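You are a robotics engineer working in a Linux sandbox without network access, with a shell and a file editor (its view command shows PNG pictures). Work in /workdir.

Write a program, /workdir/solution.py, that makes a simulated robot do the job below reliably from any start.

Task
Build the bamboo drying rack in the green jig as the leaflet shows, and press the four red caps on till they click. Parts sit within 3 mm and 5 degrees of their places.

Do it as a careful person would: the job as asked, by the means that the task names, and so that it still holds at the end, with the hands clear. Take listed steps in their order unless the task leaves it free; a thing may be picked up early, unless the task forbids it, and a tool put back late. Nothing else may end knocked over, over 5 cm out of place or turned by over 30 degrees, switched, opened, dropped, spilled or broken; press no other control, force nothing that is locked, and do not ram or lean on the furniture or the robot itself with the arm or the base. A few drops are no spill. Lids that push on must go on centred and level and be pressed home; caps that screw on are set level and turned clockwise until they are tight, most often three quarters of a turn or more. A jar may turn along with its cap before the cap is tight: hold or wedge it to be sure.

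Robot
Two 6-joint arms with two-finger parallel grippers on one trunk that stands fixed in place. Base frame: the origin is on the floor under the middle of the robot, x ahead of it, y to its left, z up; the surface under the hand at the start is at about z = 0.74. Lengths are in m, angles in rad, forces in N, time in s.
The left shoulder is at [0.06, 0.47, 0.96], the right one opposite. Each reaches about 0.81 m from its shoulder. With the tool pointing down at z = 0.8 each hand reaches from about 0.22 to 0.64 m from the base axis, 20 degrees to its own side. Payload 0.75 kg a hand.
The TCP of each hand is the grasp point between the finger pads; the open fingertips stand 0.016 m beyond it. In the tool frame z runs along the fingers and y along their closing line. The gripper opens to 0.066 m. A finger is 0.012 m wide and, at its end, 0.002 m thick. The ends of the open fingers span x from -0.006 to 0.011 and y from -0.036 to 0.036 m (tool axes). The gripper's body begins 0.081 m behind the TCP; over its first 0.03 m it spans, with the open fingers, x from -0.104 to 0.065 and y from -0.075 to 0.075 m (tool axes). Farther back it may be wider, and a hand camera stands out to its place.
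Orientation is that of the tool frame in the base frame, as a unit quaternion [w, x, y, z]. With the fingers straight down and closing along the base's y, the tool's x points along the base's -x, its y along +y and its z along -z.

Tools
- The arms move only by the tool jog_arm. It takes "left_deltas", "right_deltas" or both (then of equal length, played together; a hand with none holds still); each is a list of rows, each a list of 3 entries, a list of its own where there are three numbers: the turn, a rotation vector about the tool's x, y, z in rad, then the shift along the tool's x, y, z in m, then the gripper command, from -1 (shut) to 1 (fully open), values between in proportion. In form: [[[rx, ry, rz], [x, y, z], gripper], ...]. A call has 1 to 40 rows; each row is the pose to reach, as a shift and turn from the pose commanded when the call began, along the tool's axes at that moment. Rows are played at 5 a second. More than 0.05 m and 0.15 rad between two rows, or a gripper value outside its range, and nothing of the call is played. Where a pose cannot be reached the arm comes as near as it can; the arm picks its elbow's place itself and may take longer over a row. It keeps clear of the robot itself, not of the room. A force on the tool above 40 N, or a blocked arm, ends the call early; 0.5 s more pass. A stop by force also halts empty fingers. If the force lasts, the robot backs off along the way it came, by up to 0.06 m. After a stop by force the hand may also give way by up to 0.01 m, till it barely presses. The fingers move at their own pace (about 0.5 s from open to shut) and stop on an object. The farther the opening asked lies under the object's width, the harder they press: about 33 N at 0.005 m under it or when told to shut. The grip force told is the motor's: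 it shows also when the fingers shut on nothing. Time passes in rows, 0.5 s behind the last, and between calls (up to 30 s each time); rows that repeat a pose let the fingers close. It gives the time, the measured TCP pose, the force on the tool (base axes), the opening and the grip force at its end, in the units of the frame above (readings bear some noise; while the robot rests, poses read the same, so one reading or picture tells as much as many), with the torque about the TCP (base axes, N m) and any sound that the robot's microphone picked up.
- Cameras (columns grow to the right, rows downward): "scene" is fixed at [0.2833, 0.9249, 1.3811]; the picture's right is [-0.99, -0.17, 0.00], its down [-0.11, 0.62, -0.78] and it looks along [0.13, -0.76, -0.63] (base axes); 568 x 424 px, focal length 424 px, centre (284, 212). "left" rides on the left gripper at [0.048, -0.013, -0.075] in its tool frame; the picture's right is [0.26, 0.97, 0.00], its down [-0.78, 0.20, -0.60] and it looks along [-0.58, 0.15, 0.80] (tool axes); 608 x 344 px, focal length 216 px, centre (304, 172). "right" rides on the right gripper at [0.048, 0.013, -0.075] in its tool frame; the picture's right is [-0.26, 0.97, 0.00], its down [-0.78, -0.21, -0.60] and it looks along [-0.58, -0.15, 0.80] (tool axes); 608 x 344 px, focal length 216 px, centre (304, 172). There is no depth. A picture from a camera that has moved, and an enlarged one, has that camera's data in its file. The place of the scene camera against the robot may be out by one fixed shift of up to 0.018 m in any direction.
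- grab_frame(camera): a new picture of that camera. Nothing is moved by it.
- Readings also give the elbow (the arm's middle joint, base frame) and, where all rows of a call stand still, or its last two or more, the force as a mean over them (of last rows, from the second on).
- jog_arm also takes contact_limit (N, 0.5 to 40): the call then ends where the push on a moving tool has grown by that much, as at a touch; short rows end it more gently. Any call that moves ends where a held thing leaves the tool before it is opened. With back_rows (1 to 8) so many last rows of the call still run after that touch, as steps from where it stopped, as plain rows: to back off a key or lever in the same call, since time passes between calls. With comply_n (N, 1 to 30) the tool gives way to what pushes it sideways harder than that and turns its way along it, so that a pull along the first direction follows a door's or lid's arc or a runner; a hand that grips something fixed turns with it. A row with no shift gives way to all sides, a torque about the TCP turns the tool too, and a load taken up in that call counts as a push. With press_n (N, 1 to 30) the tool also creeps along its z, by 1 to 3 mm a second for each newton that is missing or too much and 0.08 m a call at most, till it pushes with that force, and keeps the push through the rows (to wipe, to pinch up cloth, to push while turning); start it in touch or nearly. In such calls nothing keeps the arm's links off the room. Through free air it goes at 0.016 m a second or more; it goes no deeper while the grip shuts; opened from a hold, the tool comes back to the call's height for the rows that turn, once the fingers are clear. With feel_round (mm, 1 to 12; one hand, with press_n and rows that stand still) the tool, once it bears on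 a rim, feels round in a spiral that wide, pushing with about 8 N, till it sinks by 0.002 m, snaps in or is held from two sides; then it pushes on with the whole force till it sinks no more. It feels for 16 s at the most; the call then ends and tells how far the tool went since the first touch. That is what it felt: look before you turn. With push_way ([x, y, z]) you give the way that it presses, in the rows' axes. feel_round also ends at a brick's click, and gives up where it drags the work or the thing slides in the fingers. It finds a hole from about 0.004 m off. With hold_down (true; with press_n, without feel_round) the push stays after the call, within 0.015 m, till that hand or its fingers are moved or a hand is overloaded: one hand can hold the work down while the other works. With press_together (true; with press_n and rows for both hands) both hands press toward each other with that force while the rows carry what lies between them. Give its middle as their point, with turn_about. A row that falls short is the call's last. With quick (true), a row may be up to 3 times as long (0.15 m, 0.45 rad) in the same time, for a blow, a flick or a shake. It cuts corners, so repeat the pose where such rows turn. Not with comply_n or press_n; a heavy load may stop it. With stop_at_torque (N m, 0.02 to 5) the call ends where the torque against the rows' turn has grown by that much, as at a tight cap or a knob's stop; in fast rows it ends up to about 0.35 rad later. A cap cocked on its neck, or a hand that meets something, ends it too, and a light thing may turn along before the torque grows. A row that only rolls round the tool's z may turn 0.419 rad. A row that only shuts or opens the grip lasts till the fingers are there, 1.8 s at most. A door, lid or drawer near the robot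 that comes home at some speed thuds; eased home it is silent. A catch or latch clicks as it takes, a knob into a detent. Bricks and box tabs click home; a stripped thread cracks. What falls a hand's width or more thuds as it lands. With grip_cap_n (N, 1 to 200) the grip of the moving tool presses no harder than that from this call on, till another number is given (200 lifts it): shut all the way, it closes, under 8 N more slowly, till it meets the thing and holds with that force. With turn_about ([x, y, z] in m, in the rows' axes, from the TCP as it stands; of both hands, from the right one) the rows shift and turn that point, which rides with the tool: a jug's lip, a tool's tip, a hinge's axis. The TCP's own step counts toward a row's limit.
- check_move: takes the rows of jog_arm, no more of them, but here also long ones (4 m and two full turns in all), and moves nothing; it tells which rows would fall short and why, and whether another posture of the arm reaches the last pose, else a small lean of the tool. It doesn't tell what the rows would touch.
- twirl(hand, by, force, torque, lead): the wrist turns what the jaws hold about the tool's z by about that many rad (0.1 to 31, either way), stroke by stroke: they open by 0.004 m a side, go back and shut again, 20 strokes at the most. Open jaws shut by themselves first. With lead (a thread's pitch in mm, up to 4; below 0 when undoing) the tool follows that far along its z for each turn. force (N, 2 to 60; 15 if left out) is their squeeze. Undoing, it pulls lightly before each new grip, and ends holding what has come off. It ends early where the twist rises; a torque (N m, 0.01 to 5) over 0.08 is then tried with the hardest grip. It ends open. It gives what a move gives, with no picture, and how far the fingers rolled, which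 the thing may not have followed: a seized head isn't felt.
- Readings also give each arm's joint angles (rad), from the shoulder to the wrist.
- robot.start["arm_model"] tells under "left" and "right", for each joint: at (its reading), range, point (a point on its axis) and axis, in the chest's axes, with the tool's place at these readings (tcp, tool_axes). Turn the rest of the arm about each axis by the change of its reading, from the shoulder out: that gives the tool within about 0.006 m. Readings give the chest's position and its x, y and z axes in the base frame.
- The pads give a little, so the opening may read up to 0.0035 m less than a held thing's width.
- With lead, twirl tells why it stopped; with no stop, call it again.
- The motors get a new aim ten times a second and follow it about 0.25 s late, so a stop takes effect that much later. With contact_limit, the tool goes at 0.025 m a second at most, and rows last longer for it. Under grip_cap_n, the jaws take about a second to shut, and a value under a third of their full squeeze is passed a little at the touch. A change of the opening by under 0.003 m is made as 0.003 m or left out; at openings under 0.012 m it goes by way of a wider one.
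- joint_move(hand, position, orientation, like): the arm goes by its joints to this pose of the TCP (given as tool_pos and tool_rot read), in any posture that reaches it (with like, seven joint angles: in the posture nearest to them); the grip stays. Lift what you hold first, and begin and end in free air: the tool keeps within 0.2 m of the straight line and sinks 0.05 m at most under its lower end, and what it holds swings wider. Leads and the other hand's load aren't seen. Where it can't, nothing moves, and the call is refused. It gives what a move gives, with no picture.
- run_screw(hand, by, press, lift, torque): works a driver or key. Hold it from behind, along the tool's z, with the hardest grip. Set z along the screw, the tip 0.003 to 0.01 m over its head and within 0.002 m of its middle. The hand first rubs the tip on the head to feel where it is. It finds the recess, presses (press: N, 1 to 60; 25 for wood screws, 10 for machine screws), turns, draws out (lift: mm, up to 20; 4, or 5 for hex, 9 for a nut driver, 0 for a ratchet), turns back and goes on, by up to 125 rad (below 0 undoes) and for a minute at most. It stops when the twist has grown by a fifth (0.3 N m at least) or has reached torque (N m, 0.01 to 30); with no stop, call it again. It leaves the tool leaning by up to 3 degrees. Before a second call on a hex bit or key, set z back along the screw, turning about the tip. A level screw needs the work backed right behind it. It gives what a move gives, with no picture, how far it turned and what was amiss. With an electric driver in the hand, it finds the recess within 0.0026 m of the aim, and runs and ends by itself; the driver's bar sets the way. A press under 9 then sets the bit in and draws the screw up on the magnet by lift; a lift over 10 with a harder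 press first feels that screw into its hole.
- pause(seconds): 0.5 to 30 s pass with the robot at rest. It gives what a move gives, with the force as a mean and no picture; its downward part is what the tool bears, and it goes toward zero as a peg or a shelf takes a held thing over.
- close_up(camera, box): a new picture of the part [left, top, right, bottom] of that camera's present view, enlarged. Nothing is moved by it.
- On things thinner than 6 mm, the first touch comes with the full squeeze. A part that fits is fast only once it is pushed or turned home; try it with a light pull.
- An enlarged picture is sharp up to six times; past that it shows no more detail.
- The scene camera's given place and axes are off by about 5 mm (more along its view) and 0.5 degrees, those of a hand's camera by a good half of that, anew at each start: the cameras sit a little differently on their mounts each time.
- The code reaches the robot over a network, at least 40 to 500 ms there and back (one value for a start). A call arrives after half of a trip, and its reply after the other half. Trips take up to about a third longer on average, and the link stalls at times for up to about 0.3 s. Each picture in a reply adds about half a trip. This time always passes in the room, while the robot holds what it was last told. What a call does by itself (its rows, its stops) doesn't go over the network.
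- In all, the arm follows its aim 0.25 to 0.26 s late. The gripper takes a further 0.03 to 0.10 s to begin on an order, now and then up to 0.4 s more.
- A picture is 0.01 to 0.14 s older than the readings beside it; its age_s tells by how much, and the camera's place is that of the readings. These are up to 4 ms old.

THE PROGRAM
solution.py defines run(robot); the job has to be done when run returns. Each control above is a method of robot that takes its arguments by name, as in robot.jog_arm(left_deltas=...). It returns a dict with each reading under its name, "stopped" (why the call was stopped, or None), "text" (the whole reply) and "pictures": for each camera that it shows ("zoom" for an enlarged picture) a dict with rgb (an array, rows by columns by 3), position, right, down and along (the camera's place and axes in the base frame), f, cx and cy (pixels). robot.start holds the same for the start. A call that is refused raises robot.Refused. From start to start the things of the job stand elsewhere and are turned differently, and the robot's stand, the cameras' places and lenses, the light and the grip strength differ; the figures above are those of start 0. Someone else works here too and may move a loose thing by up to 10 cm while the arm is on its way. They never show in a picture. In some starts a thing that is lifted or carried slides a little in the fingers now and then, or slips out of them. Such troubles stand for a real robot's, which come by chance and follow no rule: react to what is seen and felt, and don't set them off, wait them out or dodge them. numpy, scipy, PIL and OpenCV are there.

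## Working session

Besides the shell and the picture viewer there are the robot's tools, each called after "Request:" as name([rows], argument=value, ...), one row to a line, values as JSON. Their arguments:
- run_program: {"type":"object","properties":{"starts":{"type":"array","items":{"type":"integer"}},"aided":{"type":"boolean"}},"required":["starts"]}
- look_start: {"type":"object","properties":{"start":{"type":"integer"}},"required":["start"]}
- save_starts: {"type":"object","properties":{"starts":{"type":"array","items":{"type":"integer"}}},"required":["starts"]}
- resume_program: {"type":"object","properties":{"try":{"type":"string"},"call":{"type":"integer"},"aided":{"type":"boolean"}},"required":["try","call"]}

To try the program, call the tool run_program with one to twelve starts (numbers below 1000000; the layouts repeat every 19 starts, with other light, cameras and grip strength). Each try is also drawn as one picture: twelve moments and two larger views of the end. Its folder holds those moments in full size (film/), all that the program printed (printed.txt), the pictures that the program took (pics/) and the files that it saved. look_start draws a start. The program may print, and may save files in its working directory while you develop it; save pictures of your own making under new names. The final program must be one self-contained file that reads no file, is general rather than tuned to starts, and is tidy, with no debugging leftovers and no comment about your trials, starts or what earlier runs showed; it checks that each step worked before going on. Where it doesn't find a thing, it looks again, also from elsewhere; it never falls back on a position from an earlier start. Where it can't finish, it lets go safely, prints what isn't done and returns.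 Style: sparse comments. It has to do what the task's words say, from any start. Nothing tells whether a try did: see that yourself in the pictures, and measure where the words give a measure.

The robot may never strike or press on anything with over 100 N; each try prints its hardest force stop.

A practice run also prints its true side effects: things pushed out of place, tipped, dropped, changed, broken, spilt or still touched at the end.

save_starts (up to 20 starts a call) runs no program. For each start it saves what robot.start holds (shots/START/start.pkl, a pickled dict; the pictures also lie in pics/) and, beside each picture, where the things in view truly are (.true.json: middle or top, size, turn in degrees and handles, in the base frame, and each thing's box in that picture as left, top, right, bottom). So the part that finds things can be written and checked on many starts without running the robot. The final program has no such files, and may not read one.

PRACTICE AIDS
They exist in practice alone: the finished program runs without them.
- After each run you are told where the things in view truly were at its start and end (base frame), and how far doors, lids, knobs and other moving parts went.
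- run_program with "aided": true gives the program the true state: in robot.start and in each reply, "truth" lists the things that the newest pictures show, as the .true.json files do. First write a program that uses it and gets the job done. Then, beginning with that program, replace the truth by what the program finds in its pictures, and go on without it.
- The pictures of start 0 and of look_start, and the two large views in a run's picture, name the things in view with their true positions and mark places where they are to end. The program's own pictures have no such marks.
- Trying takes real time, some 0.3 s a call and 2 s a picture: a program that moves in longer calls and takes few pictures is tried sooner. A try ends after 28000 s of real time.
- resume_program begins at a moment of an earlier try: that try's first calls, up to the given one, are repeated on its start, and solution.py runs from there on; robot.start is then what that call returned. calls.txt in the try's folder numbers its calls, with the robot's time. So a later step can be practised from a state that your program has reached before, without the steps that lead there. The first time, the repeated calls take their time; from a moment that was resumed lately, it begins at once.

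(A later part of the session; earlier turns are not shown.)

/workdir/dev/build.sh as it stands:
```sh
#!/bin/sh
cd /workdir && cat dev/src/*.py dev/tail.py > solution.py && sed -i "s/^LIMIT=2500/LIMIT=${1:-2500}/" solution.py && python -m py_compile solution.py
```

```bash
cd /workdir && cat dev/src/h_plan.py
```

```text
# ---------------------------------------------------------------- grips

TIPPING = 12 * DEG
LEANS = np.arange(-20, 51, 5) * DEG
GRIP_OPENINGS = (0.044, 0.038, 0.033)
BODY = np.array([(x, y, -0.081) for x in np.linspace(-0.104, 0.065, 14) for y in np.linspace(-0.075, 0.075, 13)
                 if abs(x) < 0.045 or abs(y) < 0.04])
Carry = namedtuple("Carry", "cost arm grip end opening turns")


@lru_cache
def finger_points(opening):
    blade = [TIP + [x * (0.0055 + 0.22 * back), y * (0.003 + 0.5 * back), -back]
             for back in (0, 0.006, 0.013, 0.021, 0.03, 0.04, 0.055) for x in (-1, 0, 1) for y in (0, 1)]
    knuckle = [(a + 2 * b) / 3 for a in FINGER_HULLS[1] for b in FINGER_HULLS[1]]
    finger = np.vstack([blade, knuckle]) + [0, opening / 2, 0]
    return np.vstack([finger, finger * [1, -1, 1]])


def grip_at(x, floor, yaw, lean, back):
    """The tool pose that has its pads, that far behind their tips, at x and the tips' lowest edge at the floor."""
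    R = tool_turn(yaw, lean)
    z = floor + back * np.cos(lean) + 0.005 * abs(np.sin(lean))
    return pose(R, np.array([x, 0, z]) - R @ (TIP - [0, 0, back]))


@lru_cache
def grips(kind, style="flat"):
    """Tool poses in the frame by which the part is gripped, and their costs."""
    round_about, outward = np.arange(24) * np.pi / 12, LEANS[LEANS > -0.01]
    if kind == "cap" and style == "tipped":
        found = [(grip_at(0, 0.004 * (k % 2 == 0), k * np.pi / 2, lean, 0.004), 2 * (k % 2 == 0)) for k in range(4)
                 for lean in np.arange(-35, 51, 5) * DEG]
    elif kind == "cap":
        floor, back = (0.01, 0.004) if style == "high" else (0.005, 0.006)
        found = [(grip_at(0, floor, yaw, lean, back), (lean / 0.4) ** 2) for yaw in round_about for lean in outward]
    elif style == "dowel":
        found = [(grip_at(x, 0.024, yaw, lean, 0.01), (lean / 0.5) ** 2 + 2 * np.cos(yaw) ** 2)
                 for x in (-DOWEL_X, DOWEL_X) for yaw in round_about for lean in outward]
    else:
        floor, best = (0.001 if kind in THIN else 0.003), (0.021 if kind in ("rail", "cover") else 0)
        found = [(grip_at(x, floor, yaw, lean, 0.004), (lean / 0.45) ** 2 + ((abs(x) - best) / 0.028) ** 2
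                  + 1.5 * (kind == "cover" and x * np.cos(yaw) >= 0))
                 for x in np.arange(-2, 3) * 0.021 for yaw in (0, np.pi) for lean in LEANS]
    return tuple(np.array(column) for column in zip(*found))


def pushers(at, way, height):
    """Poses of the shut fingers just behind a face of that height, which begins at the point, and their costs."""
    found = []
    for yaw, lean, spin in product(np.arange(24) * np.pi / 12, np.arange(0, 51, 10) * DEG, (0, -np.pi / 2, np.pi / 2)):
        R = tool_turn(yaw, lean) @ rz(spin)
        P = (finger_points(0) - TIP) @ R.T
        floor = P[:, 2].min()
        tip = at - way * ((P[P[:, 2] < floor + height] @ way).max() + 0.005) + [0, 0, 0.003 - floor]
        found.append((pose(R, tip - R @ TIP), (lean / 0.6) ** 2 + abs(np.sin(2 * (yaw - np.arctan2(way[1], way[0]))))))
    return (np.array(column) for column in zip(*found))


def styles(part):
    """The ways to grip the part, the best first."""
    if quarters(part.T):
        return ["tipped"]
    return ["flat"] + {"foot": ["dowel"], "cap": ["high"]}.get(part.kind, [])


def variants(kind, T):
    count = 24 if kind == "cap" else 2
    return np.array([T @ pose(rz(2 * np.pi * i / count)) for i in range(count)])


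def as_gripped(part):
    """The pose by which to set the fingers: a strip that lies rolled is taken across its corners."""
    roll = roll_of(part.T)
    if quarters(part.T):
        return shift(z=part.shape.height / 2 - 0.004) @ rolled(part.T, part.shape, -roll)
    if abs(roll) < 4 * DEG or part.kind not in THIN:
        return rolled(part.T, part.shape, -roll)
    if abs(roll) < 12 * DEG:
        return part.T
    kept = np.sign(roll) * np.clip(abs(roll) - 20 * DEG, 0, 20 * DEG)
    lowest = HALF_WIDTH * abs(np.sin(roll)) + part.shape.height / 2 * (np.cos(roll) - np.cos(kept))
    return shift(z=0.022 * abs(np.sin(kept)) - lowest) @ rolled(part.T, part.shape, kept - roll)


def toppling(part, turns):
    """How a tipped part is held on its stop so that, let go, it topples by none or one quarter turn toward upright."""
    sides = np.array([part.shape.bounds[1, 1], part.shape.height / 2])
    high, wide = sides if quarters(part.T) % 2 else sides[::-1]
    angle = np.arctan(wide / high) + 12 * DEG
    if part.kind == "cap":
        angle = (62 if quarters(part.T) == 2 else 51) * DEG
    angle *= turns
    return pose(rx(-angle), (0, -0.007 * turns, high * np.cos(angle) + wide * abs(np.sin(angle)))) @ shift(z=-0.004)


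class Planner(Bench):
    """Chooses arm and grip for a part, and a stop on the way where one hand cannot do it alone."""

    def __init__(self, robot):
        super().__init__(robot)
        self.failed = []
        self.dead_ends = []
        self.care = 1.0

    def doubt(self, tools):
        """Extra costs for tool poses like those in which something went wrong."""
        return sum(4 * np.exp(-(norm(tools[..., :3, 3] - T[:3, 3], axis=-1) / 0.018) ** 2
                              - 6 * (1 - (tools[..., :3, 1] @ T[:3, 1]) ** 2)) for T in self.failed)

    def room(self, tool, opening, things, floor=0.016):
        """How much room the open hand has in that pose; its body is to stay that far above the table."""
        P = apply(tool, np.vstack([BODY, finger_points(opening)]))
        margin = (0.004 + 0.008 * self.care) * (np.arange(len(P)) < len(BODY))
        gap = P[:len(BODY), 2].min() - self.table - floor
        for shape, T in nearby(things, tool, 0.33):
            local = apply(inv(T), P)
            near = ((local > shape.bounds[0] - 0.02) & (local < shape.bounds[1] + 0.02)).all(1)
            if near.any():
                gap = min(gap, (shape.distance(local[near]) - margin[near]).min())
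        return gap

    def opening_for(self, tool, things):
        rooms = [(self.room(tool, opening, things), opening) for opening in GRIP_OPENINGS]
        return next((opening for margin in (0.004, 0.002, 0) for room, opening in rooms if room > margin), None)

    def reachable(self, arm, tool):
        return all(arm.posture(shift(z=z) @ tool, self.care) is not None for z in (0, self.clear_height - tool[2, 3]))

    def carry(self, part, start, ends, end_costs=0.0, style="flat", extra=0.0, later=False, turns=0):
        """The best way for one hand to bring the part from the start to one of the ends, or None.

        Later means: when the rack stands."""
        G, costs = grips(part.kind, style)
        H = toppling(part, turns) @ G if style == "tipped" else G
        above = (H[:, 2, :3] @ BODY.T).min(1) + H[:, 2, 3] > 0.015
        costs = np.where(above, costs, np.inf)
        arms, things = list(self.arms.values()), self.things(part)
        if later:
            things = self.things(part, *(other for other in self.parts if other.kind != "cap"))
            things += [(SHAPES[kind], self.jig @ seat) for kind, seat in SEATS if kind != "cap"]
        table = np.array([costs + extra + arm.effort(start @ G) + arm.effort(ends[:, None] @ H) for arm in arms])
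        table += np.reshape(end_costs, (-1, 1)) + self.doubt(start @ G) + self.doubt(ends[:, None] @ H)
        rolls = [pose(rx(a)) for a in ((-TIPPING, TIPPING) if (part.kind, style) == ("foot", "flat") else (0,))]
        openings, refused = {}, 0
        while refused < 150 and np.isfinite(table.min()):
            a, e, g = np.unravel_index(table.argmin(), table.shape)
            if g not in openings:
                openings[g] = self.opening_for(start @ G[g], things)
            if openings[g] is None or not self.reachable(arms[a], start @ G[g]):
                table[a, :, g] = np.inf
            elif (self.room(ends[e] @ H[g], 0.03, things) < -0.001
                  or not all(self.reachable(arms[a], ends[e] @ roll @ H[g]) for roll in rolls)):
                table[a, e, g], refused = np.inf, refused + 1
            else:
                return Carry(table[a, e, g], arms[a], G[g], ends[e], openings[g], turns)
        return None

    def onward_costs(self, kind, stops, ends, end_costs=0.0):
        """What it costs to bring a part from each of the stops on to the best of the ends."""
        G, costs = grips(kind)
        return np.min([(costs + (arm.effort(ends[:, None] @ G) + np.reshape(end_costs, (-1, 1))).min(0)
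                        + arm.effort(stops[:, None] @ G)).min(1) for arm in self.arms.values()], axis=0)

    def footprint(self, part, margin):
        length, width = part.shape.bounds[1, :2] + margin
        return np.array([(x, y, 0) for x in np.linspace(-length, length, int(length / 0.005) + 2)
                         for y in np.linspace(-width, width, int(width / 0.006) + 2)])

    def vacant(self, part, T, margin):
        P = np.vstack([apply(T, self.footprint(part, margin)) + [0, 0, z] for z in (0.004, part.shape.height - 0.004)])
        return all(shape.distance(apply(inv(S), P)).min() > 0.002 for shape, S in nearby(self.things(part), T))

    def rests(self, part):
        """Known places where the part can be laid down."""
        stops = []
        if part.kind == "foot":
            on_plate = [pose(rz(yaw), (x, y, 0)) for x in (-0.05, 0, 0.05) for y in np.arange(-3, 4) * 0.025
                        for yaw in np.arange(24) * np.pi / 12]
            outline = self.footprint(part, 0)
            stops = [self.jig @ T for T in on_plate if (np.abs(apply(T, outline)[:, :2]) < [0.125, 0.15]).all()]
        if part.kind in THIN:
            on_teeth = [self.jig @ shift(0, k * NOTCH_PITCH, 0.034) for k in (-1.5, -0.5, 0.5, 1.5)]
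            stops = [T for S in on_teeth * (part.kind == "slat") + self.bearers[part.kind]
                     for T in variants(part.kind, pose(rz(heading(S)), S[:3, 3]))]
        return [T for T in stops if self.vacant(part, T, 0.007)]

    def bareness(self, around):
        """Takes a fresh look near a point; gives a function that tells what share of some points lie on bare table."""
        chart = Chart(around - 0.25, (0.5, 0.5), self.table, 0.004)
        for dx in (-0.07, 0.07):
            chart.add(self.look_down(around[0] + dx, around[1], 0.14))
        bare = cv2.blur(chart.evidence(TABLE, FOOT), (2, 2)) > 0

        def share(P):
            i, j = np.clip((P[:, :2] - chart.corner) / chart.cell + 0.5, 0, len(bare) - 1).astype(int).T
            return bare[i, j].mean()
        return share

    def bare_spots(self, part, around):
        """Places on the bare table near a point."""
        bare = self.bareness(around)
        margin = np.array([0.012, 0.022]) if part.kind != "cap" else 0.028 if quarters(part.T) else 0.012
        outline, stops = self.footprint(part, margin), []
        turns = [0] if part.kind == "cap" else np.arange(12) * np.pi / 6
        step = 0.01 if part.kind == "cap" else 0.025
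        near, far = max(around[0] - 0.15, self.jig[0, 3] - 0.05), min(around[0] + 0.15, self.jig[0, 3] + 0.2)
        for x in np.arange(near, far, step):
            for y in np.arange(-0.15, 0.15, step) + around[1]:
                for turn in turns:
                    T = pose(rz(turn), (x, y, self.table))
                    if bare(apply(T, outline)) > 0.97 and self.vacant(part, T, margin):
                        stops.append(T)
        return stops

    def relay(self, part, stops, target, extra, twice=False):
        """The best way to one of the stops from which the part can be taken to the target, or to a second stop."""
        for S in self.dead_ends:
            stops = [T for T in stops
                     if norm((T - S)[:2, 3]) > 0.015 or part.kind != "cap" and abs(T[:3, 0] @ S[:3, 1]) > 0.17]
        if not stops:
            return None
        kind, stops, ends = part.kind, np.array(stops), variants(part.kind, target)
        onward = self.onward_costs(kind, stops, ends)
        if twice:
            onward = self.onward_costs(kind, stops, stops, onward)
            onward += 30 * norm(stops[:, :2, 3] - target[:2, 3], axis=1)
        turns = 0 if twice else np.sign(quarters(part.T))
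        order = np.argsort(onward + 1e-3 * norm(stops[:, :3, 3] - part.middle, axis=1))[:150 if kind == "cap" else 1200]
        stops, onward = stops[order], onward[order]
        if kind == "cap":
            stops, onward = np.concatenate([variants("cap", T) for T in stops]), np.repeat(onward, 24)
        for _ in range(10):
            start = as_gripped(part)
            ways = (self.carry(part, start, stops, onward, style, extra, turns=turns) for style in styles(part))
            way = next(filter(None, ways), None)
            if way is None and quarters(part.T) == 2:
                part.T = part.T @ pose(rz(np.pi / 5))
            elif way is None or twice or self.carry(part, way.end, ends, later=kind == "cap"):
                return way
            else:
                onward[norm(stops[:, :3, 3] - way.end[:3, 3], axis=1) < 0.005] = np.inf
        return None

    def detour(self, part, target, extra):
        """The way to a stop, for a part that no hand can take straight to the target."""
        stops = self.rests(part)
        way = self.relay(part, stops, target, extra)
        places = np.array([self.jig[0, 3], self.jig[1, 3] / 2 - 0.1]), part.middle[:2]
        for around in places[::-1 if part.kind in ("rail", "cover") else 1]:
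            if way is None:
                stops += self.bare_spots(part, around)
                way = self.relay(part, stops, target, extra)
        for self.care, twice in ((1.0, True), (0.2, False), (0.2, True)):
            way = way or self.relay(part, stops, target, extra, twice)
        self.care = 1.0
        return way

    def way_out(self, part):
        """For a strip that lies hemmed in: a shallow grip set off to one side, which draws it there as it shuts."""
        T, shape, things, ways = as_gripped(part), part.shape, self.things(part), []
        if part.kind in ("foot", "cap") or quarters(part.T) or self.carry(part, T, T[None]):
            return None
        along = np.minimum([0.021, 0.063, 0.105, 0.128], shape.length / 2 - 0.012)
        G = [grip_at(x, shape.height - 0.007, yaw, lean, 0.004)
             for x in np.r_[along, -along] for yaw in (0, np.pi) for lean in LEANS[::2]]
        for opening, gap, side in product((0.06, 0.046), (0.004, 0.002), (-1, 1)):
            step = shift(y=side * (opening / 2 - HALF_WIDTH - gap))
            end = T @ step
            if not self.vacant(part, end, 0) or not self.carry(part, end, end[None]):
                continue
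            for arm, grip in product(self.arms.values(), G):
                cost = arm.effort(end @ grip) + self.doubt(end @ grip) + 10 * abs(grip[0, 3]) + 2 * (1 + grip[2, 2])
                room = self.room(end @ grip, opening, things) if np.isfinite(cost) else 0
                if room > 0 and self.reachable(arm, end @ grip):
                    ways.append(Carry(cost - 1000 * min(room, gap), arm, step @ grip, end, opening, 0))
        return min(ways, key=lambda way: way.cost, default=None)

    def grippable(self, part, T):
        return any(self.carry(part, T, T[None], style=style) for style in styles(part))

    def way_in(self, part):
        """For a cap at the very edge of reach: a flat grip by the fingertips, by which to draw it nearer."""
        if part.kind != "cap" or quarters(part.T) or self.carry(part, part.T, part.T[None]):
            return None
        arm = self.nearest_arm(part.middle)
        x, y, _ = part.middle - arm.shoulder
        start = pose(rz(np.arctan2(y, x)), part.T[:3, 3])
        end = start @ pose(ry(8 * DEG), (-0.04, 0, 0.002))
        if not self.grippable(part, start @ shift(-0.04)):
            return None
        for back, lean in product(np.arange(5, -9, -1.5) * MM, np.arange(44, 59, 2) * DEG):
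            grip = grip_at(0, 0.009, 0, lean, back)
            if all(arm.posture(T @ grip, 0) is not None and self.room(T @ grip, 0.033, self.things(part), 0.008) > 0
                   for T in (start, end)):
                part.T = start
                return Carry(0, arm, grip, end, 0.033, 0)
        return None

    def clearing(self, part, way):
        """The steps by which the part has to slide that way till a hand can grip it; None if something is in the way."""
        steps, spare = [], 0
        while spare < 3:
            steps.append(shift(*0.01 * (len(steps) + 1) * way))
            T = steps[-1] @ as_gripped(part)
            if len(steps) > 16 or T[0, 3] < self.jig[0, 3] - 0.11 or not self.vacant(part, T, -0.004):
                return None
            spare = spare + 1 if self.grippable(part, T) else 0
        return steps

    def way_clear(self, part):
        """For a strip that no hand can take where it lies: a push with the shut fingertips, at an end or a side."""
        if part.kind == "cap":
            return None
        T, bare, ways = as_gripped(part), self.bareness(part.middle[:2]), []
        footprint = self.footprint(part, 0)
        for along in np.array([(1, 0, 0), (-1, 0, 0), (0, 1, 0), (0, -1, 0)]):
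            way, at = rz(heading(T)) @ along, apply(T, -along * part.shape.bounds[1])
            steps = self.clearing(part, way)
            if steps is None:
                continue
            front = apply(T, footprint[footprint @ along > (footprint @ along).max() - 0.01])
            clutter = 1 - bare(np.vstack([apply(step, front) for step in steps]))
            starts, costs = pushers(at, way, part.shape.height)
            for arm in self.arms.values():
                total = costs + arm.effort(starts) + arm.effort(steps[-1] @ starts) + self.doubt(starts)
                for cost, start in sorted(zip(total, starts), key=lambda pair: pair[0]):
                    if (np.isfinite(cost) and self.room(start, 0, self.things()) > 0.001
                            and all(self.room(step @ start, 0, self.things(part)) > 0 for step in steps)
                            and self.reachable(arm, start) and self.reachable(arm, steps[-1] @ start)):
                        cost += 0.2 * len(steps) + 100 * clutter
                        ways.append(Carry(cost, arm, inv(part.T) @ start, steps[-1] @ part.T, 0, 0))
                        break
        return min(ways, key=lambda way: way.cost, default=None)

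    def tries(self, part):
        """How often the part has been passed on, or tried to be, from where it lies."""
        return sum(norm((T - part.T)[:2, 3]) < 0.015 for T in self.dead_ends)

    def direct(self, part, target, extra=0.0):
        if abs(roll_of(part.T)) > 12 * DEG:
            return None
        return self.carry(part, as_gripped(part), variants(part.kind, target), extra=extra)

    def grip_costs(self, part):
        """Extra costs for fingers that would come down on clutter beside a cap, or hold a rolled strip off centre."""
        if part.kind in THIN and abs(roll_of(part.T)) > 12 * DEG and not quarters(part.T):
            return ((grips(part.kind)[0] @ [*TIP, 1])[:, 0] / 0.02) ** 2
        if part.kind != "cap" or quarters(part.T):
            return 0.0
        tools = part.T @ grips("cap")[0]
        tips = TIP + [(x, s * y, 0) for x in (-0.005, 0.005) for y in (0.017, 0.023, 0.029) for s in (-1, 1)]
        P = np.array([apply(tool, tips) for tool in tools])
        P[..., 2] = part.T[2, 3]
        bare = [view.likeness(view.colours(view.project(P)))[..., [TABLE, FOOT]].sum(-1) for view in self.views]
        return 5 * (1 - np.max(bare, axis=0).mean(1))
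```

```bash
cd /workdir && ls runs | tail -30; cat runs/065_start5018/printed.txt; cat runs/065_start5026/printed.txt; cat dev/test_far.py; wc -l runs/065_start5018/calls.txt runs/065_start5026/calls.txt
```

```text
063_start3000
063_start3001
063_start3002
063_start3003
063_start3004
063_start3005
064_start5000
064_start5001
064_start5002
064_start5003
064_start5004
064_start5005
064_start5006
064_start5007
064_start5008
064_start5009
064_start5010
064_start5011
065_start5012
065_start5013
065_start5014
065_start5015
065_start5016
065_start5017
065_start5018
065_start5022
065_start5026
065_start5030
065_start5031
065_start5034
Trouble: the left arm stopped.
Trouble: the left arm stopped.
Trouble: a slat is out of reach.
Trouble: a slat is out of reach.
Trouble: a slat is out of reach.
Trouble: a slat is out of reach.
Trouble: a slat is out of reach.
Trouble: the fingers did not get round a slat.
Trouble: the fingers did not get round a slat.
Trouble: a slat is out of reach.
Stopped: a slat could not be seated.
Not in place: slat, slat, slat, cover, cover, cap, cap, cap, cap.
Trouble: a rail has been moved.
Trouble: a rail is out of reach.
Trouble: a rail is out of reach.
Trouble: a rail is out of reach.
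Trouble: a rail is out of reach.
Trouble: a rail is out of reach.
Trouble: a rail is out of reach.
Trouble: a rail is out of reach.
Trouble: a rail is out of reach.
Trouble: a rail is out of reach.
Trouble: a rail is out of reach.
Trouble: a rail is out of reach.
Stopped: a rail could not be seated.
Not in place: rail, slat, slat, slat, slat, slat, cover, cover, cap, cap, cap, cap.

# dev test: push the farthest cap out to a radius, then draw it in
def far_test(b):
    for a in (b.find_jig,b.calibrate,b.survey): b.persist(a)
    b.fill(2)
    part=max(b.loose('cap'),key=lambda p:norm((p.middle-b.nearest_arm(p.middle).shoulder)[:2])); arm=b.nearest_arm(part.middle)
    rad=lambda:norm((part.middle-arm.shoulder)[:2])
    for R in RADII:
        b.measure(part,b.views_of(arm,part)); print('radius %.3f'%rad())
        for _ in range(3):
            if rad()>R-.0015: break
            x,y,_=part.middle-arm.shoulder; F=pose(rz(np.arctan2(y,x)),np.r_[arm.shoulder[:2],part.T[2,3]])
            def at(r):
                for lean in np.arange(20,60,1):
                    T=F@shift(r)@grip_at(0,.005,0,lean*DEG,0)
                    if arm.posture(T,.1) is not None: return T
                return T
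            r0=rad()-.02; arm.opening=0; b.travel(arm,shift(z=.04)@at(r0),b.clear_height); b.lower(arm,at(r0))
            arm.move(*[shift(z=.002)@at(r) for r in np.linspace(r0,R-.013,6)[1:]],pace=.004); arm.move(at(R-.03),pace=.005); b.rise(arm)
            part.T=F@shift(R); 
            try: b.measure(part,b.views_of(arm,part),F@shift(R-.006),F@shift(R+.006))
            except Trouble: b.survey(); part=max(b.loose('cap'),key=lambda p:norm((p.middle-arm.shoulder)[:2])*(b.nearest_arm(p.middle) is arm)); b.measure(part,b.views_of(arm,part))
            print('pushed to %.4f'%rad())
        for k in range(2):
            if b.carry(part,part.T,part.T[None]): break
            try: b.pass_on(part,b.jig@SEATS[-1][1])
            except Trouble as t: print('Trouble',t); b.free_hands()
            b.measure(part,b.views_of(arm,part)); print('drawn to %.4f roll %.0f'%(rad(),roll_of(part.T)/DEG))
RADII=(.749,.7515,.7515)
Builder.build=far_test
  953 runs/065_start5018/calls.txt
  818 runs/065_start5026/calls.txt
 1771 total
```

```bash
cd /workdir && sh dev/build.sh && cat dev/ev.sh dev/lg.sh
```

```text
#!/bin/sh
# unusual events of runs
for r in "$@"; do echo "== $r"; /workdir/dev/lg.sh $r 0 9000 | grep -E "PRINT|VERIFY .* False|LOOSE (10|5)|TEXT stopped|SURVEY|press .*gap 0.0 $" | sed "s/SURVEY {.*'foot': \(.\), 'rail': \(.\), 'slat': \(.\), 'cover': \(.\), 'cap': \(.\)}/SURVEY \1\2\3\4\5/; s/the commanded.*//; s/ roll.*pitch.*//; s/ mm .* deg//" | cut -c1-100 | awk '{printf "%s | ", $0} END{print ""}'
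awk '/ anchor /{a++} /PECK .* stirred/{n++} /PECK .* in left/{printf "%s%d ", substr($4,1,2), n; n=0} END{print ""}' /workdir/runs/$r/log.txt; done
#!/bin/sh
# usage: lg.sh RUN [from call] [to call] [extra grep -v pattern]
f=/workdir/runs/$1/log.txt
awk -v a=${2:-0} -v b=${3:-99999} '{n=substr($2,2)+0; if(n>=a&&n<=b) print}' $f | grep -v "${4:-  lower}" | awk '{ if($3=="confirm"){buf[n++]=$0} else { if($3!="SURVEY") for(i=0;i<n;i++) print buf[i]; n=0; print } }' | sed 's/^ *[0-9.]* //; s/  */ /g; s/\[ /[/g; s/\["\(left\|right\) joints allow.*//' | cut -c1-170
```

Request:
run_program(starts=[5018,5026])

```text
start 5018: the program ran to its end; ended at 3185 s after 2054 calls; force stops 0; side effects: none; picture: runs/066_start5018/film.png
truly, at the start (base frame, m): dowelled foot middle [0.599, 0.233, 0.767], turned 171.0 degrees; notched rail middle [0.468, 0.417, 0.748], turned -5.0 degrees; green cover strip middle [0.435, 0.537, 0.756], turned 0.0 degrees; dowelled foot middle [0.682, -0.181, 0.767], turned 3.0 degrees; notched rail middle [0.409, 0.479, 0.748], turned -4.0 degrees; green cover strip middle [0.436, 0.579, 0.756], turned -1.0 degrees; bamboo slat middle [0.422, 0.023, 0.756], turned -4.0 degrees; bamboo slat middle [0.416, -0.039, 0.756], turned 1.0 degrees; bamboo slat middle [0.385, -0.092, 0.756], turned 2.0 degrees; bamboo slat middle [0.424, -0.154, 0.756], turned 6.0 degrees; bamboo slat middle [0.424, -0.212, 0.756], turned -4.0 degrees; dowel cap middle [0.62, 0.076, 0.749], turned -52.0 degrees; dowel cap middle [0.452, -0.287, 0.749], turned 157.0 degrees; dowel cap middle [0.559, -0.191, 0.749], turned -11.0 degrees; dowel cap middle [0.574, 0.101, 0.749], turned 41.0 degrees; red cracker pack middle [0.36, -0.325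, 0.75], turned -2.0 degrees
truly, at the end (base frame, m): dowelled foot middle [0.41, 0.092, 0.779], turned -90.0 degrees; notched rail middle [0.485, 0.214, 0.778], turned -90.0 degrees; green cover strip middle [0.484, 0.214, 0.79], turned 90.0 degrees; dowelled foot middle [0.409, 0.337, 0.779], turned 90.0 degrees; notched rail middle [0.335, 0.214, 0.778], turned -90.0 degrees; green cover strip middle [0.334, 0.214, 0.79], turned -90.0 degrees; bamboo slat middle [0.411, 0.299, 0.782], turned 0.0 degrees; bamboo slat middle [0.409, 0.256, 0.782], turned 0.0 degrees; bamboo slat middle [0.41, 0.215, 0.782], turned 0.0 degrees; bamboo slat middle [0.411, 0.172, 0.782], turned 180.0 degrees; bamboo slat middle [0.41, 0.13, 0.782], turned 0.0 degrees; dowel cap middle [0.334, 0.337, 0.803], turned 65.0 degrees; dowel cap middle [0.335, 0.092, 0.803], turned 137.0 degrees; dowel cap middle [0.485, 0.092, 0.803], turned 74.0 degrees; dowel cap middle [0.484, 0.336, 0.803], turned 48.0 degrees; red cracker pack middle [0.36, -0.325, 0.75], turned -2.0 degrees
truly, parts that move: noodle cracker box inner wall turns from 90 (shut) to 0 (open) degrees: -0 at the start, -0 to -0 on the way, -0 at the end
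176 Trouble: the left arm stopped.
242 Trouble: a foot is not where it was expected.
324 Trouble: the left arm stopped.
534 Trouble: the right arm stopped.
1264 Trouble: the right arm stopped.
1539 Trouble: a slat did not go in.
1768 Trouble: a slat did not go in.
2016 Trouble: a slat did not go in.
2236 Trouble: a slat did not go in.
2661 Trouble: the left arm stopped.
3184 The rack is built.
cpu 304

start 5026: the program ran to its end; ended at 1663 s after 1236 calls; force stops 0; side effects: none; picture: runs/066_start5026/film.png
truly, at the start (base frame, m): dowelled foot middle [0.449, 0.424, 0.767], turned 99.0 degrees; notched rail middle [0.412, 0.361, 0.748], turned 1.0 degrees; green cover strip middle [0.466, 0.493, 0.756], turned 4.0 degrees; dowelled foot middle [0.564, -0.044, 0.767], turned -8.0 degrees; notched rail middle [0.638, 0.348, 0.748], turned 89.0 degrees; green cover strip middle [0.412, 0.581, 0.751], turned 8.0 degrees; bamboo slat middle [0.422, -0.057, 0.756], turned 0.0 degrees; bamboo slat middle [0.405, -0.096, 0.756], turned 0.0 degrees; bamboo slat middle [0.388, -0.153, 0.756], turned 2.0 degrees; bamboo slat middle [0.41, -0.205, 0.756], turned -5.0 degrees; bamboo slat middle [0.417, -0.298, 0.751], turned -7.0 degrees; dowel cap middle [0.382, -0.015, 0.749], turned 179.0 degrees; dowel cap middle [0.57, -0.191, 0.749], turned -26.0 degrees; dowel cap middle [0.619, -0.12, 0.749], turned -156.0 degrees; dowel cap middle [0.627, -0.227, 0.749], turned -23.0 degrees; red cracker pack middle [0.36, -0.375, 0.75], turned -2.0 degrees
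truly, at the end (base frame, m): dowelled foot middle [0.409, 0.042, 0.779], turned 90.0 degrees; notched rail middle [0.484, 0.165, 0.778], turned -90.0 degrees; green cover strip middle [0.485, 0.165, 0.79], turned -90.0 degrees; dowelled foot middle [0.409, 0.287, 0.779], turned 90.0 degrees; notched rail middle [0.334, 0.165, 0.778], turned 90.0 degrees; green cover strip middle [0.334, 0.164, 0.79], turned -90.0 degrees; bamboo slat middle [0.409, 0.249, 0.782], turned 0.0 degrees; bamboo slat middle [0.409, 0.207, 0.782], turned 0.0 degrees; bamboo slat middle [0.41, 0.165, 0.782], turned 0.0 degrees; bamboo slat middle [0.409, 0.122, 0.782], turned 0.0 degrees; bamboo slat middle [0.41, 0.081, 0.782], turned 0.0 degrees; dowel cap middle [0.484, 0.287, 0.803], turned -132.0 degrees; dowel cap middle [0.334, 0.042, 0.803], turned -27.0 degrees; dowel cap middle [0.334, 0.287, 0.803], turned -77.0 degrees; dowel cap middle [0.484, 0.042, 0.803], turned -23.0 degrees; red cracker pack middle [0.36, -0.375, 0.75], turned -2.0 degrees
1663 The rack is built.
cpu 146
```

```bash
cd /workdir && sh dev/ev.sh 066_start5018 066_start5026; grep -n "did not go in" runs/066_start5018/log.txt
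```

```text
== 066_start5018
#77 SURVEY 22524 | #96 TEXT stopped in row 6 (left hand): the held thing left the tool;  | #96 PRINT Trouble: the left arm stopped. | #121 SURVEY 22524 | #126 PRINT Trouble: a foot is not where it was expected. | #151 SURVEY 22524 | #171 TEXT stopped in row 7 (left hand): the held thing left the tool;  | #171 PRINT Trouble: the left arm stopped. | #196 SURVEY 22524 | #299 TEXT stopped in row 9 (right hand): the held thing left the tool;  | #299 PRINT Trouble: the right arm stopped. | #333 SURVEY 12523 | #799 TEXT stopped in row 7 (right hand): the held thing left the tool;  | #799 PRINT Trouble: the right arm stopped. | #833 SURVEY 00124 | #971 PRINT Trouble: a slat did not go in. | #1015 SURVEY 00124 | #1120 PRINT Trouble: a slat did not go in. | #1165 SURVEY 00124 | #1278 PRINT Trouble: a slat did not go in. | #1323 SURVEY 00124 | #1425 PRINT Trouble: a slat did not go in. | #1447 VERIFY slat False [1.7 -1.5 0.4] yaw 0.7 | #1471 SURVEY 00224 | #1475 VERIFY slat False [1.8 -1.3 0.1] yaw 0.7 | #1575 VERIFY slat False [-1.5 -1. 0. ] yaw 180.0 | #1579 VERIFY slat False [-1.5 -1. 0. ] yaw 180.0 | #1623 SURVEY 00124 | #1693 TEXT stopped in row 1 (left hand): the held thing left the tool;  | #1693 PRINT Trouble: the left arm stopped. | #1726 SURVEY 00024 | #2054 PRINT The rack is built. | 
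ra1 ra2 sl2 sl2 sl2 sl80 sl1 sl1 co1 co2 ca4 ca3 ca1 ca2 
== 066_start5026
#81 SURVEY 22524 | #211 VERIFY foot False [-0.4 1.4 2. ] yaw 179.6 | #215 VERIFY foot False [0.2 1.6 3.2] yaw 179.6 | #233 LOOSE 5 fit 314 [-0.8 1.6 -1.1] share 0.88 n 83 | #706 VERIFY slat False [-1.7 -0.9 -0.1] yaw 0.2 | #710 VERIFY slat False [-1.7 -0.8 -0.2] yaw 0.2 | #1236 PRINT The rack is built. | 
ra1 ra3 sl4 sl1 sl1 sl2 sl1 co2 co2 ca2 ca4 ca2 ca1 
845:1539.3 #971 PRINT Trouble: a slat did not go in.
985:1768.2 #1120 PRINT Trouble: a slat did not go in.
1138:2015.8 #1278 PRINT Trouble: a slat did not go in.
1295:2236.4 #1425 PRINT Trouble: a slat did not go in.
```

```bash
cd /workdir && dev/lg.sh 066_start5018 780 1125 | cut -c1-130 | head -150
```

```text
#783 confirm slat fit 660 [422.2 -152.4 752.6] yaw 6.1 roll 0.1 pitch -0.1 share 0.94 shown 1.00 colour 0.96
#783 WAY relay slat [422.2 -152.4 752.6] yaw 6.1 roll 0.1 pitch -0.1 right cost 2.5 lean 25 at [-2.4 0. 18.9] open 0.044 -> [420. 
#785 pregrasp fit 665 [0.2 0.5 0.8] mm [-0.5 0.2 -0.2] deg share 0.91 shown 0.00 colour 0.97
#796 pregrasp fit 666 [-0.2 0.1 1.3] mm [-0.1 -0.1 -0.1] deg share 0.96 shown 0.00 colour 0.91
#797 picked slat gap 22.9
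#799 TEXT stopped in row 7 (right hand): the held thing left the tool; the commanded pose is now the measured one 
#799 OFF right [6.3 -0.8 6.7] mm [0.2 0.6 -0.3] deg q [0.84, 0.4, 1.81, -0.47, 0.66, 1.07] rows 7 
#799 PRINT Trouble: the right arm stopped.
#809 confirm slat fit 675 [406. 217. 779.6] yaw 0.1 roll -0.2 pitch 0.0 share 0.97 shown 1.00 colour 0.98
#809 VERIFY slat True [-1.3 0.4 0.4] yaw -0.0 roll -0.0 pitch 0.0
#809 confirm slat fit 677 [406.8 259.2 779.6] yaw 0.5 roll 0.4 pitch 0.0 share 0.89 shown 1.00 colour 0.97
#809 VERIFY slat True [-0.2 0.9 0.4] yaw 0.2 roll -0.0 pitch 0.0
#809 confirm slat fit 685 [405.2 300.8 779.6] yaw 0.5 roll 0.0 pitch 0.1 share 0.88 shown 1.00 colour 0.96
#809 VERIFY slat True [-1.8 0.3 0.4] yaw 0.3 roll -0.0 pitch 0.0
#833 confirm slat fit 693 [378.7 174.4 774.6] yaw 0.7 roll 0.0 pitch -0.0 share 0.11 shown 1.00 colour 0.08
#833 confirm slat fit 700 [422.1 -151.8 752.6] yaw 6.1 roll -0.0 pitch -0.1 share 0.00 shown 1.00 colour 0.00
#833 confirm slat fit 707 [422.6 -211.8 752.1] yaw -5.1 roll -0.1 pitch -0.3 share 0.78 shown 1.00 colour 0.81
#833 confirm cover fit 714 [431.8 537.7 752.7] yaw 0.2 roll 0.1 pitch 0.1 share 0.96 shown 1.00 colour 0.98
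#833 confirm cover fit 715 [432.6 579.2 753.1] yaw -0.8 roll 0.1 pitch 0.1 share 0.98 shown 1.00 colour 0.97
#833 confirm cap fit 716 [556. -189.3 742.5] yaw 6.0 roll -0.0 pitch 0.0 share 0.95 shown 1.00 colour 0.97
#833 hollow 169 168
#833 hollow 136 134
#833 hollow 244 241
#833 confirm cap fit 717 [627.1 97.5 750.2] yaw -60.9 roll 90.0 pitch 0.0 share 1.00 shown 1.00 colour 0.96
#833 hollow 122 110
#833 confirm cap fit 718 [571.5 103. 741.4] yaw -2.6 roll 0.0 pitch 0.0 share 0.97 shown 1.00 colour 0.96
#833 hollow 215 214
#833 hollow 233 229
#833 hollow 254 249
#833 confirm cap fit 719 [451.3 -285.2 741.3] yaw -0.7 roll -0.0 pitch -0.0 share 1.00 shown 1.00 colour 0.95
#833 hollow 96 94
#833 hollow 255 252
#833 SURVEY {'foot': 0, 'rail': 0, 'slat': 1, 'cover': 2, 'cap': 4}
#838 confirm slat fit 721 [422.5 -211.9 752.7] yaw -5.0 roll -0.1 pitch -0.1 share 0.66 shown 1.00 colour 0.72
#838 WAY relay slat [422.5 -211.9 752.7] yaw -5.0 roll -0.1 pitch -0.1 right cost 2.5 lean 10 at [0.9 0. 18.1] open 0.044 -> [414.
#840 pregrasp fit 726 [0.3 0.4 0.7] mm [-0.4 0.2 -0.1] deg share 0.60 shown 0.00 colour 0.61
#849 pregrasp fit 749 [0.6 0.2 0.5] mm [-0.3 0.1 -0.2] deg share 0.55 shown 0.00 colour 0.72
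#850 picked slat gap 23.3
#854 in_hand fit 772 [0.1 -0.7 3.8] mm [-1. -0.6 -1.4] deg share 0.51 n 43
#854 try 1 fit 773 [0.4 -0.5 5.2] mm [-1.1 -2.2 -0.7] deg share 0.67 n 56
#854 LOOSE 1 fit 773 [0.4 -0.5 5.2] mm [-1.1 -2.2 -0.7] deg share 0.67 n 56
#854 try 10 fit 774 [-3.1 0.2 8.9] mm [0.5 -1.4 -0.8] deg share 0.73 n 69
#854 try 10 fit 775 [-3. 0.2 9.2] mm [0.6 -1.3 -0.8] deg share 0.72 n 67
#854 try 10 fit 776 [-3.2 0.2 9. ] mm [0.5 -1.4 -0.8] deg share 0.72 n 67
#875 confirm slat fit 777 [417.2 -35.7 759.6] yaw 1.1 roll 0.2 pitch 0.3 share 0.89 shown 1.00 colour 0.98
#875 WAY direct slat [417.2 -35.7 759.6] yaw 1.1 roll 0.2 pitch 0.3 left cost 2.2 lean 25 at [-2.4 0. 18.9] open 0.044 -> [407. 17
#877 pregrasp fit 782 [-0.4 -0.5 0.2] mm [0.1 0.2 -0.1] deg share 0.91 shown 0.00 colour 0.83
#889 pregrasp fit 783 [0.1 0.1 0.7] mm [-0. 0.1 -0.1] deg share 0.84 shown 0.00 colour 0.81
#889 slid 0.84/109 > 0.85/111 @3 fit 785
#890 picked slat gap 22.9
#894 in_hand fit 806 [0. 0.1 -0.4] mm [-0.3 -0.1 0. ] deg share 0.61 n 50
#894 try 1 fit 807 [0. 0.1 -0.5] mm [-0.2 -0.2 0. ] deg share 0.59 n 48
#894 try 10 fit 808 [-0.2 0.1 -0.7] mm [-0.4 -0.3 0. ] deg share 0.59 n 49
#894 try 10 fit 809 [-0.2 0.1 -0.7] mm [-0.4 -0.3 0. ] deg share 0.59 n 49
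#894 try 10 fit 810 [-0.1 0.1 -0.7] mm [-0.4 -0.3 0. ] deg share 0.59 n 49
#896 in_hand fit 811 [-0.3 0.1 -0.6] mm [-0.2 0.2 0.1] deg share 0.78 n 74
#896 try 1 fit 812 [0.9 -0.4 0.8] mm [-0.3 -2.5 -0.8] deg share 0.61 n 51
#896 try 10 fit 813 [17.2 -0. 0. ] mm [-0.6 -0.3 -0. ] deg share 0.66 n 69
#896 try 10 fit 814 [17.2 -0. 0. ] mm [-0.6 -0.3 -0. ] deg share 0.66 n 69
#896 try 10 fit 815 [17.1 -0. 0. ] mm [-0.6 -0.3 -0. ] deg share 0.65 n 68
#896 anchor [0.1 0.2 0. ] mm [0. -0.1 0. ] deg
#904 PECK slat stirred left -0.9
#905 PECK slat stirred left -1.3
#906 PECK slat stirred left -1.3
#907 PECK slat stirred left -1.6
#908 PECK slat stirred left -1.7
#909 PECK slat stirred left -2.5
#910 PECK slat stirred left -2.7
#916 in_hand fit 817 [-0.1 0.2 1. ] mm [0.3 0.4 0.7] deg share 0.74 n 72
#916 try 1 fit 818 [0.6 -0.3 2.1] mm [-0.2 -1.8 -0.3] deg share 0.53 n 49
#916 try 10 fit 819 [15.5 0.2 1.8] mm [-0.7 0.2 0.6] deg share 0.64 n 69
#916 try 10 fit 820 [15.2 0.1 1.8] mm [-0.7 0.1 0.6] deg share 0.66 n 71
#916 try 10 fit 821 [15.2 0.1 1.8] mm [-0.7 0.2 0.6] deg share 0.63 n 68
#916 anchor [1.7 -0.8 -0.2] mm [0.2 -0. -0. ] deg
#926 PECK slat stirred left -0.6
#927 PECK slat stirred left -1.0
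#928 PECK slat stirred left -1.0
#929 PECK slat stirred left -1.6
#930 PECK slat stirred left -1.8
#931 PECK slat stirred left -2.4
#932 PECK slat stirred left -2.6
#938 in_hand fit 823 [-0.1 0.3 2.3] mm [0.4 0.6 0.6] deg share 0.76 n 75
#938 try 1 fit 824 [0.7 -0.1 3.5] mm [-0.1 -1.1 -0.1] deg share 0.53 n 51
#938 try 10 fit 825 [12.1 0.2 3.4] mm [-0.4 0.5 0.6] deg share 0.69 n 73
#938 try 10 fit 826 [11.9 0.2 3.3] mm [-0.4 0.4 0.6] deg share 0.69 n 73
#938 try 10 fit 827 [11.8 0.2 3.3] mm [-0.4 0.4 0.6] deg share 0.70 n 74
#938 anchor [1.7 -1.2 -0.4] mm [0.1 -0. -0. ] deg
#947 PECK slat stirred left -1.2
#948 PECK slat stirred left -1.3
#949 PECK slat stirred left -1.5
#950 PECK slat stirred left -1.7
#951 PECK slat stirred left -1.9
#952 PECK slat stirred left -2.4
#953 PECK slat stirred left -2.7
#971 PRINT Trouble: a slat did not go in.
#991 confirm slat fit 837 [406.8 215.4 779.7] yaw 0.3 roll -0.1 pitch 0.0 share 1.00 shown 1.00 colour 0.98
#991 VERIFY slat True [-0.5 -1.2 0.4] yaw 0.2 roll 0.0 pitch 0.0
#991 confirm slat fit 840 [407.8 257.7 780.1] yaw 0.3 roll -0.0 pitch 0.0 share 0.94 shown 1.00 colour 0.95
#991 VERIFY slat True [0.6 -0.9 0.5] yaw 0.2 roll -0.0 pitch 0.0
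#991 confirm slat fit 846 [406.5 299. 779.7] yaw 0.4 roll 0.1 pitch 0.1 share 0.87 shown 1.00 colour 0.95
#991 VERIFY slat True [-0.5 -1.4 0.4] yaw 0.3 roll 0.0 pitch 0.0
#1015 confirm slat fit 858 [420.4 176.9 787.9] yaw -0.5 roll 100.4 pitch -1.9 share 0.15 shown 1.00 colour 0.11
#1015 confirm slat fit 859 [414.8 -32.7 758.8] yaw 1.1 roll 0.1 pitch 0.2 share 0.83 shown 1.00 colour 0.97
#1015 confirm cover fit 865 [431.7 537.6 752.6] yaw 0.2 roll 0.1 pitch 0.1 share 0.96 shown 1.00 colour 0.98
#1015 confirm cover fit 866 [432.5 579.1 753.3] yaw -0.8 roll 0.1 pitch 0.1 share 0.98 shown 1.00 colour 0.98
#1015 confirm cap fit 867 [555.9 -189.2 742.7] yaw 6.3 roll -0.0 pitch 0.0 share 0.96 shown 1.00 colour 0.97
#1015 hollow 174 174
#1015 hollow 172 170
#1015 hollow 248 246
#1015 confirm cap fit 868 [627.1 97.4 750. ] yaw -60.7 roll 90.0 pitch 0.0 share 1.00 shown 1.00 colour 0.96
#1015 hollow 128 112
#1015 confirm cap fit 869 [571.6 103.2 741.2] yaw -2.7 roll 0.0 pitch 0.0 share 0.98 shown 1.00 colour 0.96
#1015 hollow 222 223
#1015 hollow 237 233
#1015 hollow 226 222
#1015 confirm cap fit 870 [451.2 -284.9 741.8] yaw -0.9 roll -0.0 pitch -0.0 share 0.97 shown 1.00 colour 0.97
#1015 hollow 253 250
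#1015 hollow 116 114
#1015 hollow 244 242
#1015 SURVEY {'foot': 0, 'rail': 0, 'slat': 1, 'cover': 2, 'cap': 4}
#1019 confirm slat fit 871 [414.9 -32.5 759.3] yaw 1.3 roll -0.2 pitch 0.3 share 0.79 shown 1.00 colour 0.98
#1019 WAY direct slat [414.9 -32.5 759.3] yaw 1.3 roll -0.2 pitch 0.3 left cost 3.1 lean 20 at [-27.9 0. 16.7] open 0.044 -> [407.
#1021 pregrasp fit 877 [-0.1 0.3 0.6] mm [-0.1 0. 0. ] deg share 0.85 shown 0.00 colour 0.93
#1031 pregrasp fit 900 [-0.3 0.1 0.8] mm [0.1 0.1 0. ] deg share 0.90 shown 0.00 colour 0.92
#1032 picked slat gap 22.9
#1036 in_hand fit 901 [0.8 -0.3 0.6] mm [-0.1 -0.5 -0.3] deg share 0.83 n 60
#1036 try 1 fit 902 [0.4 -0.3 0.9] mm [-0.1 -0.9 -0.3] deg share 0.82 n 58
#1038 in_hand fit 903 [0.9 -0.3 0.4] mm [-0.1 -0.4 -0.3] deg share 0.85 n 63
#1038 try 1 fit 904 [0.6 -0.3 0.6] mm [-0.1 -0.6 -0.3] deg share 0.87 n 65
#1038 anchor [0. -0.2 0. ] mm [0. -0.1 0.1] deg
#1049 PECK slat stirred left -0.4
#1050 PECK slat stirred left -0.6
#1051 PECK slat stirred left -0.9
#1052 PECK slat stirred left -0.9
#1053 PECK slat stirred left -0.9
#1054 PECK slat stirred left -1.0
#1055 PECK slat stirred left -1.3
#1060 in_hand fit 906 [1.1 -0.2 1. ] mm [-0.5 -1.1 0.2] deg share 0.83 n 64
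#1060 try 1 fit 907 [0.4 -0.1 1.5] mm [-0.4 -1.8 0.3] deg share 0.83 n 62
#1060 anchor [0.7 0.6 0.4] mm [-0.1 -0. -0. ] deg
#1067 PECK slat stirred left -1.3
#1068 PECK slat stirred left -1.4
#1069 PECK slat stirred left -1.4
#1070 PECK slat stirred left -1.4
#1071 PECK slat stirred left -1.5
#1072 PECK slat stirred left -1.7
#1073 PECK slat stirred left -1.8
#1089 in_hand fit 909 [1.3 -0.3 1.6] mm [-0.6 -1.8 0.1] deg share 0.83 n 64
#1089 try 1 fit 910 [0.4 -0.1 2.4] mm [-0.6 -2.7 0.3] deg share 0.83 n 65
#1089 anchor [0.9 0.1 -0.2] mm [0.1 0. -0. ] deg
```

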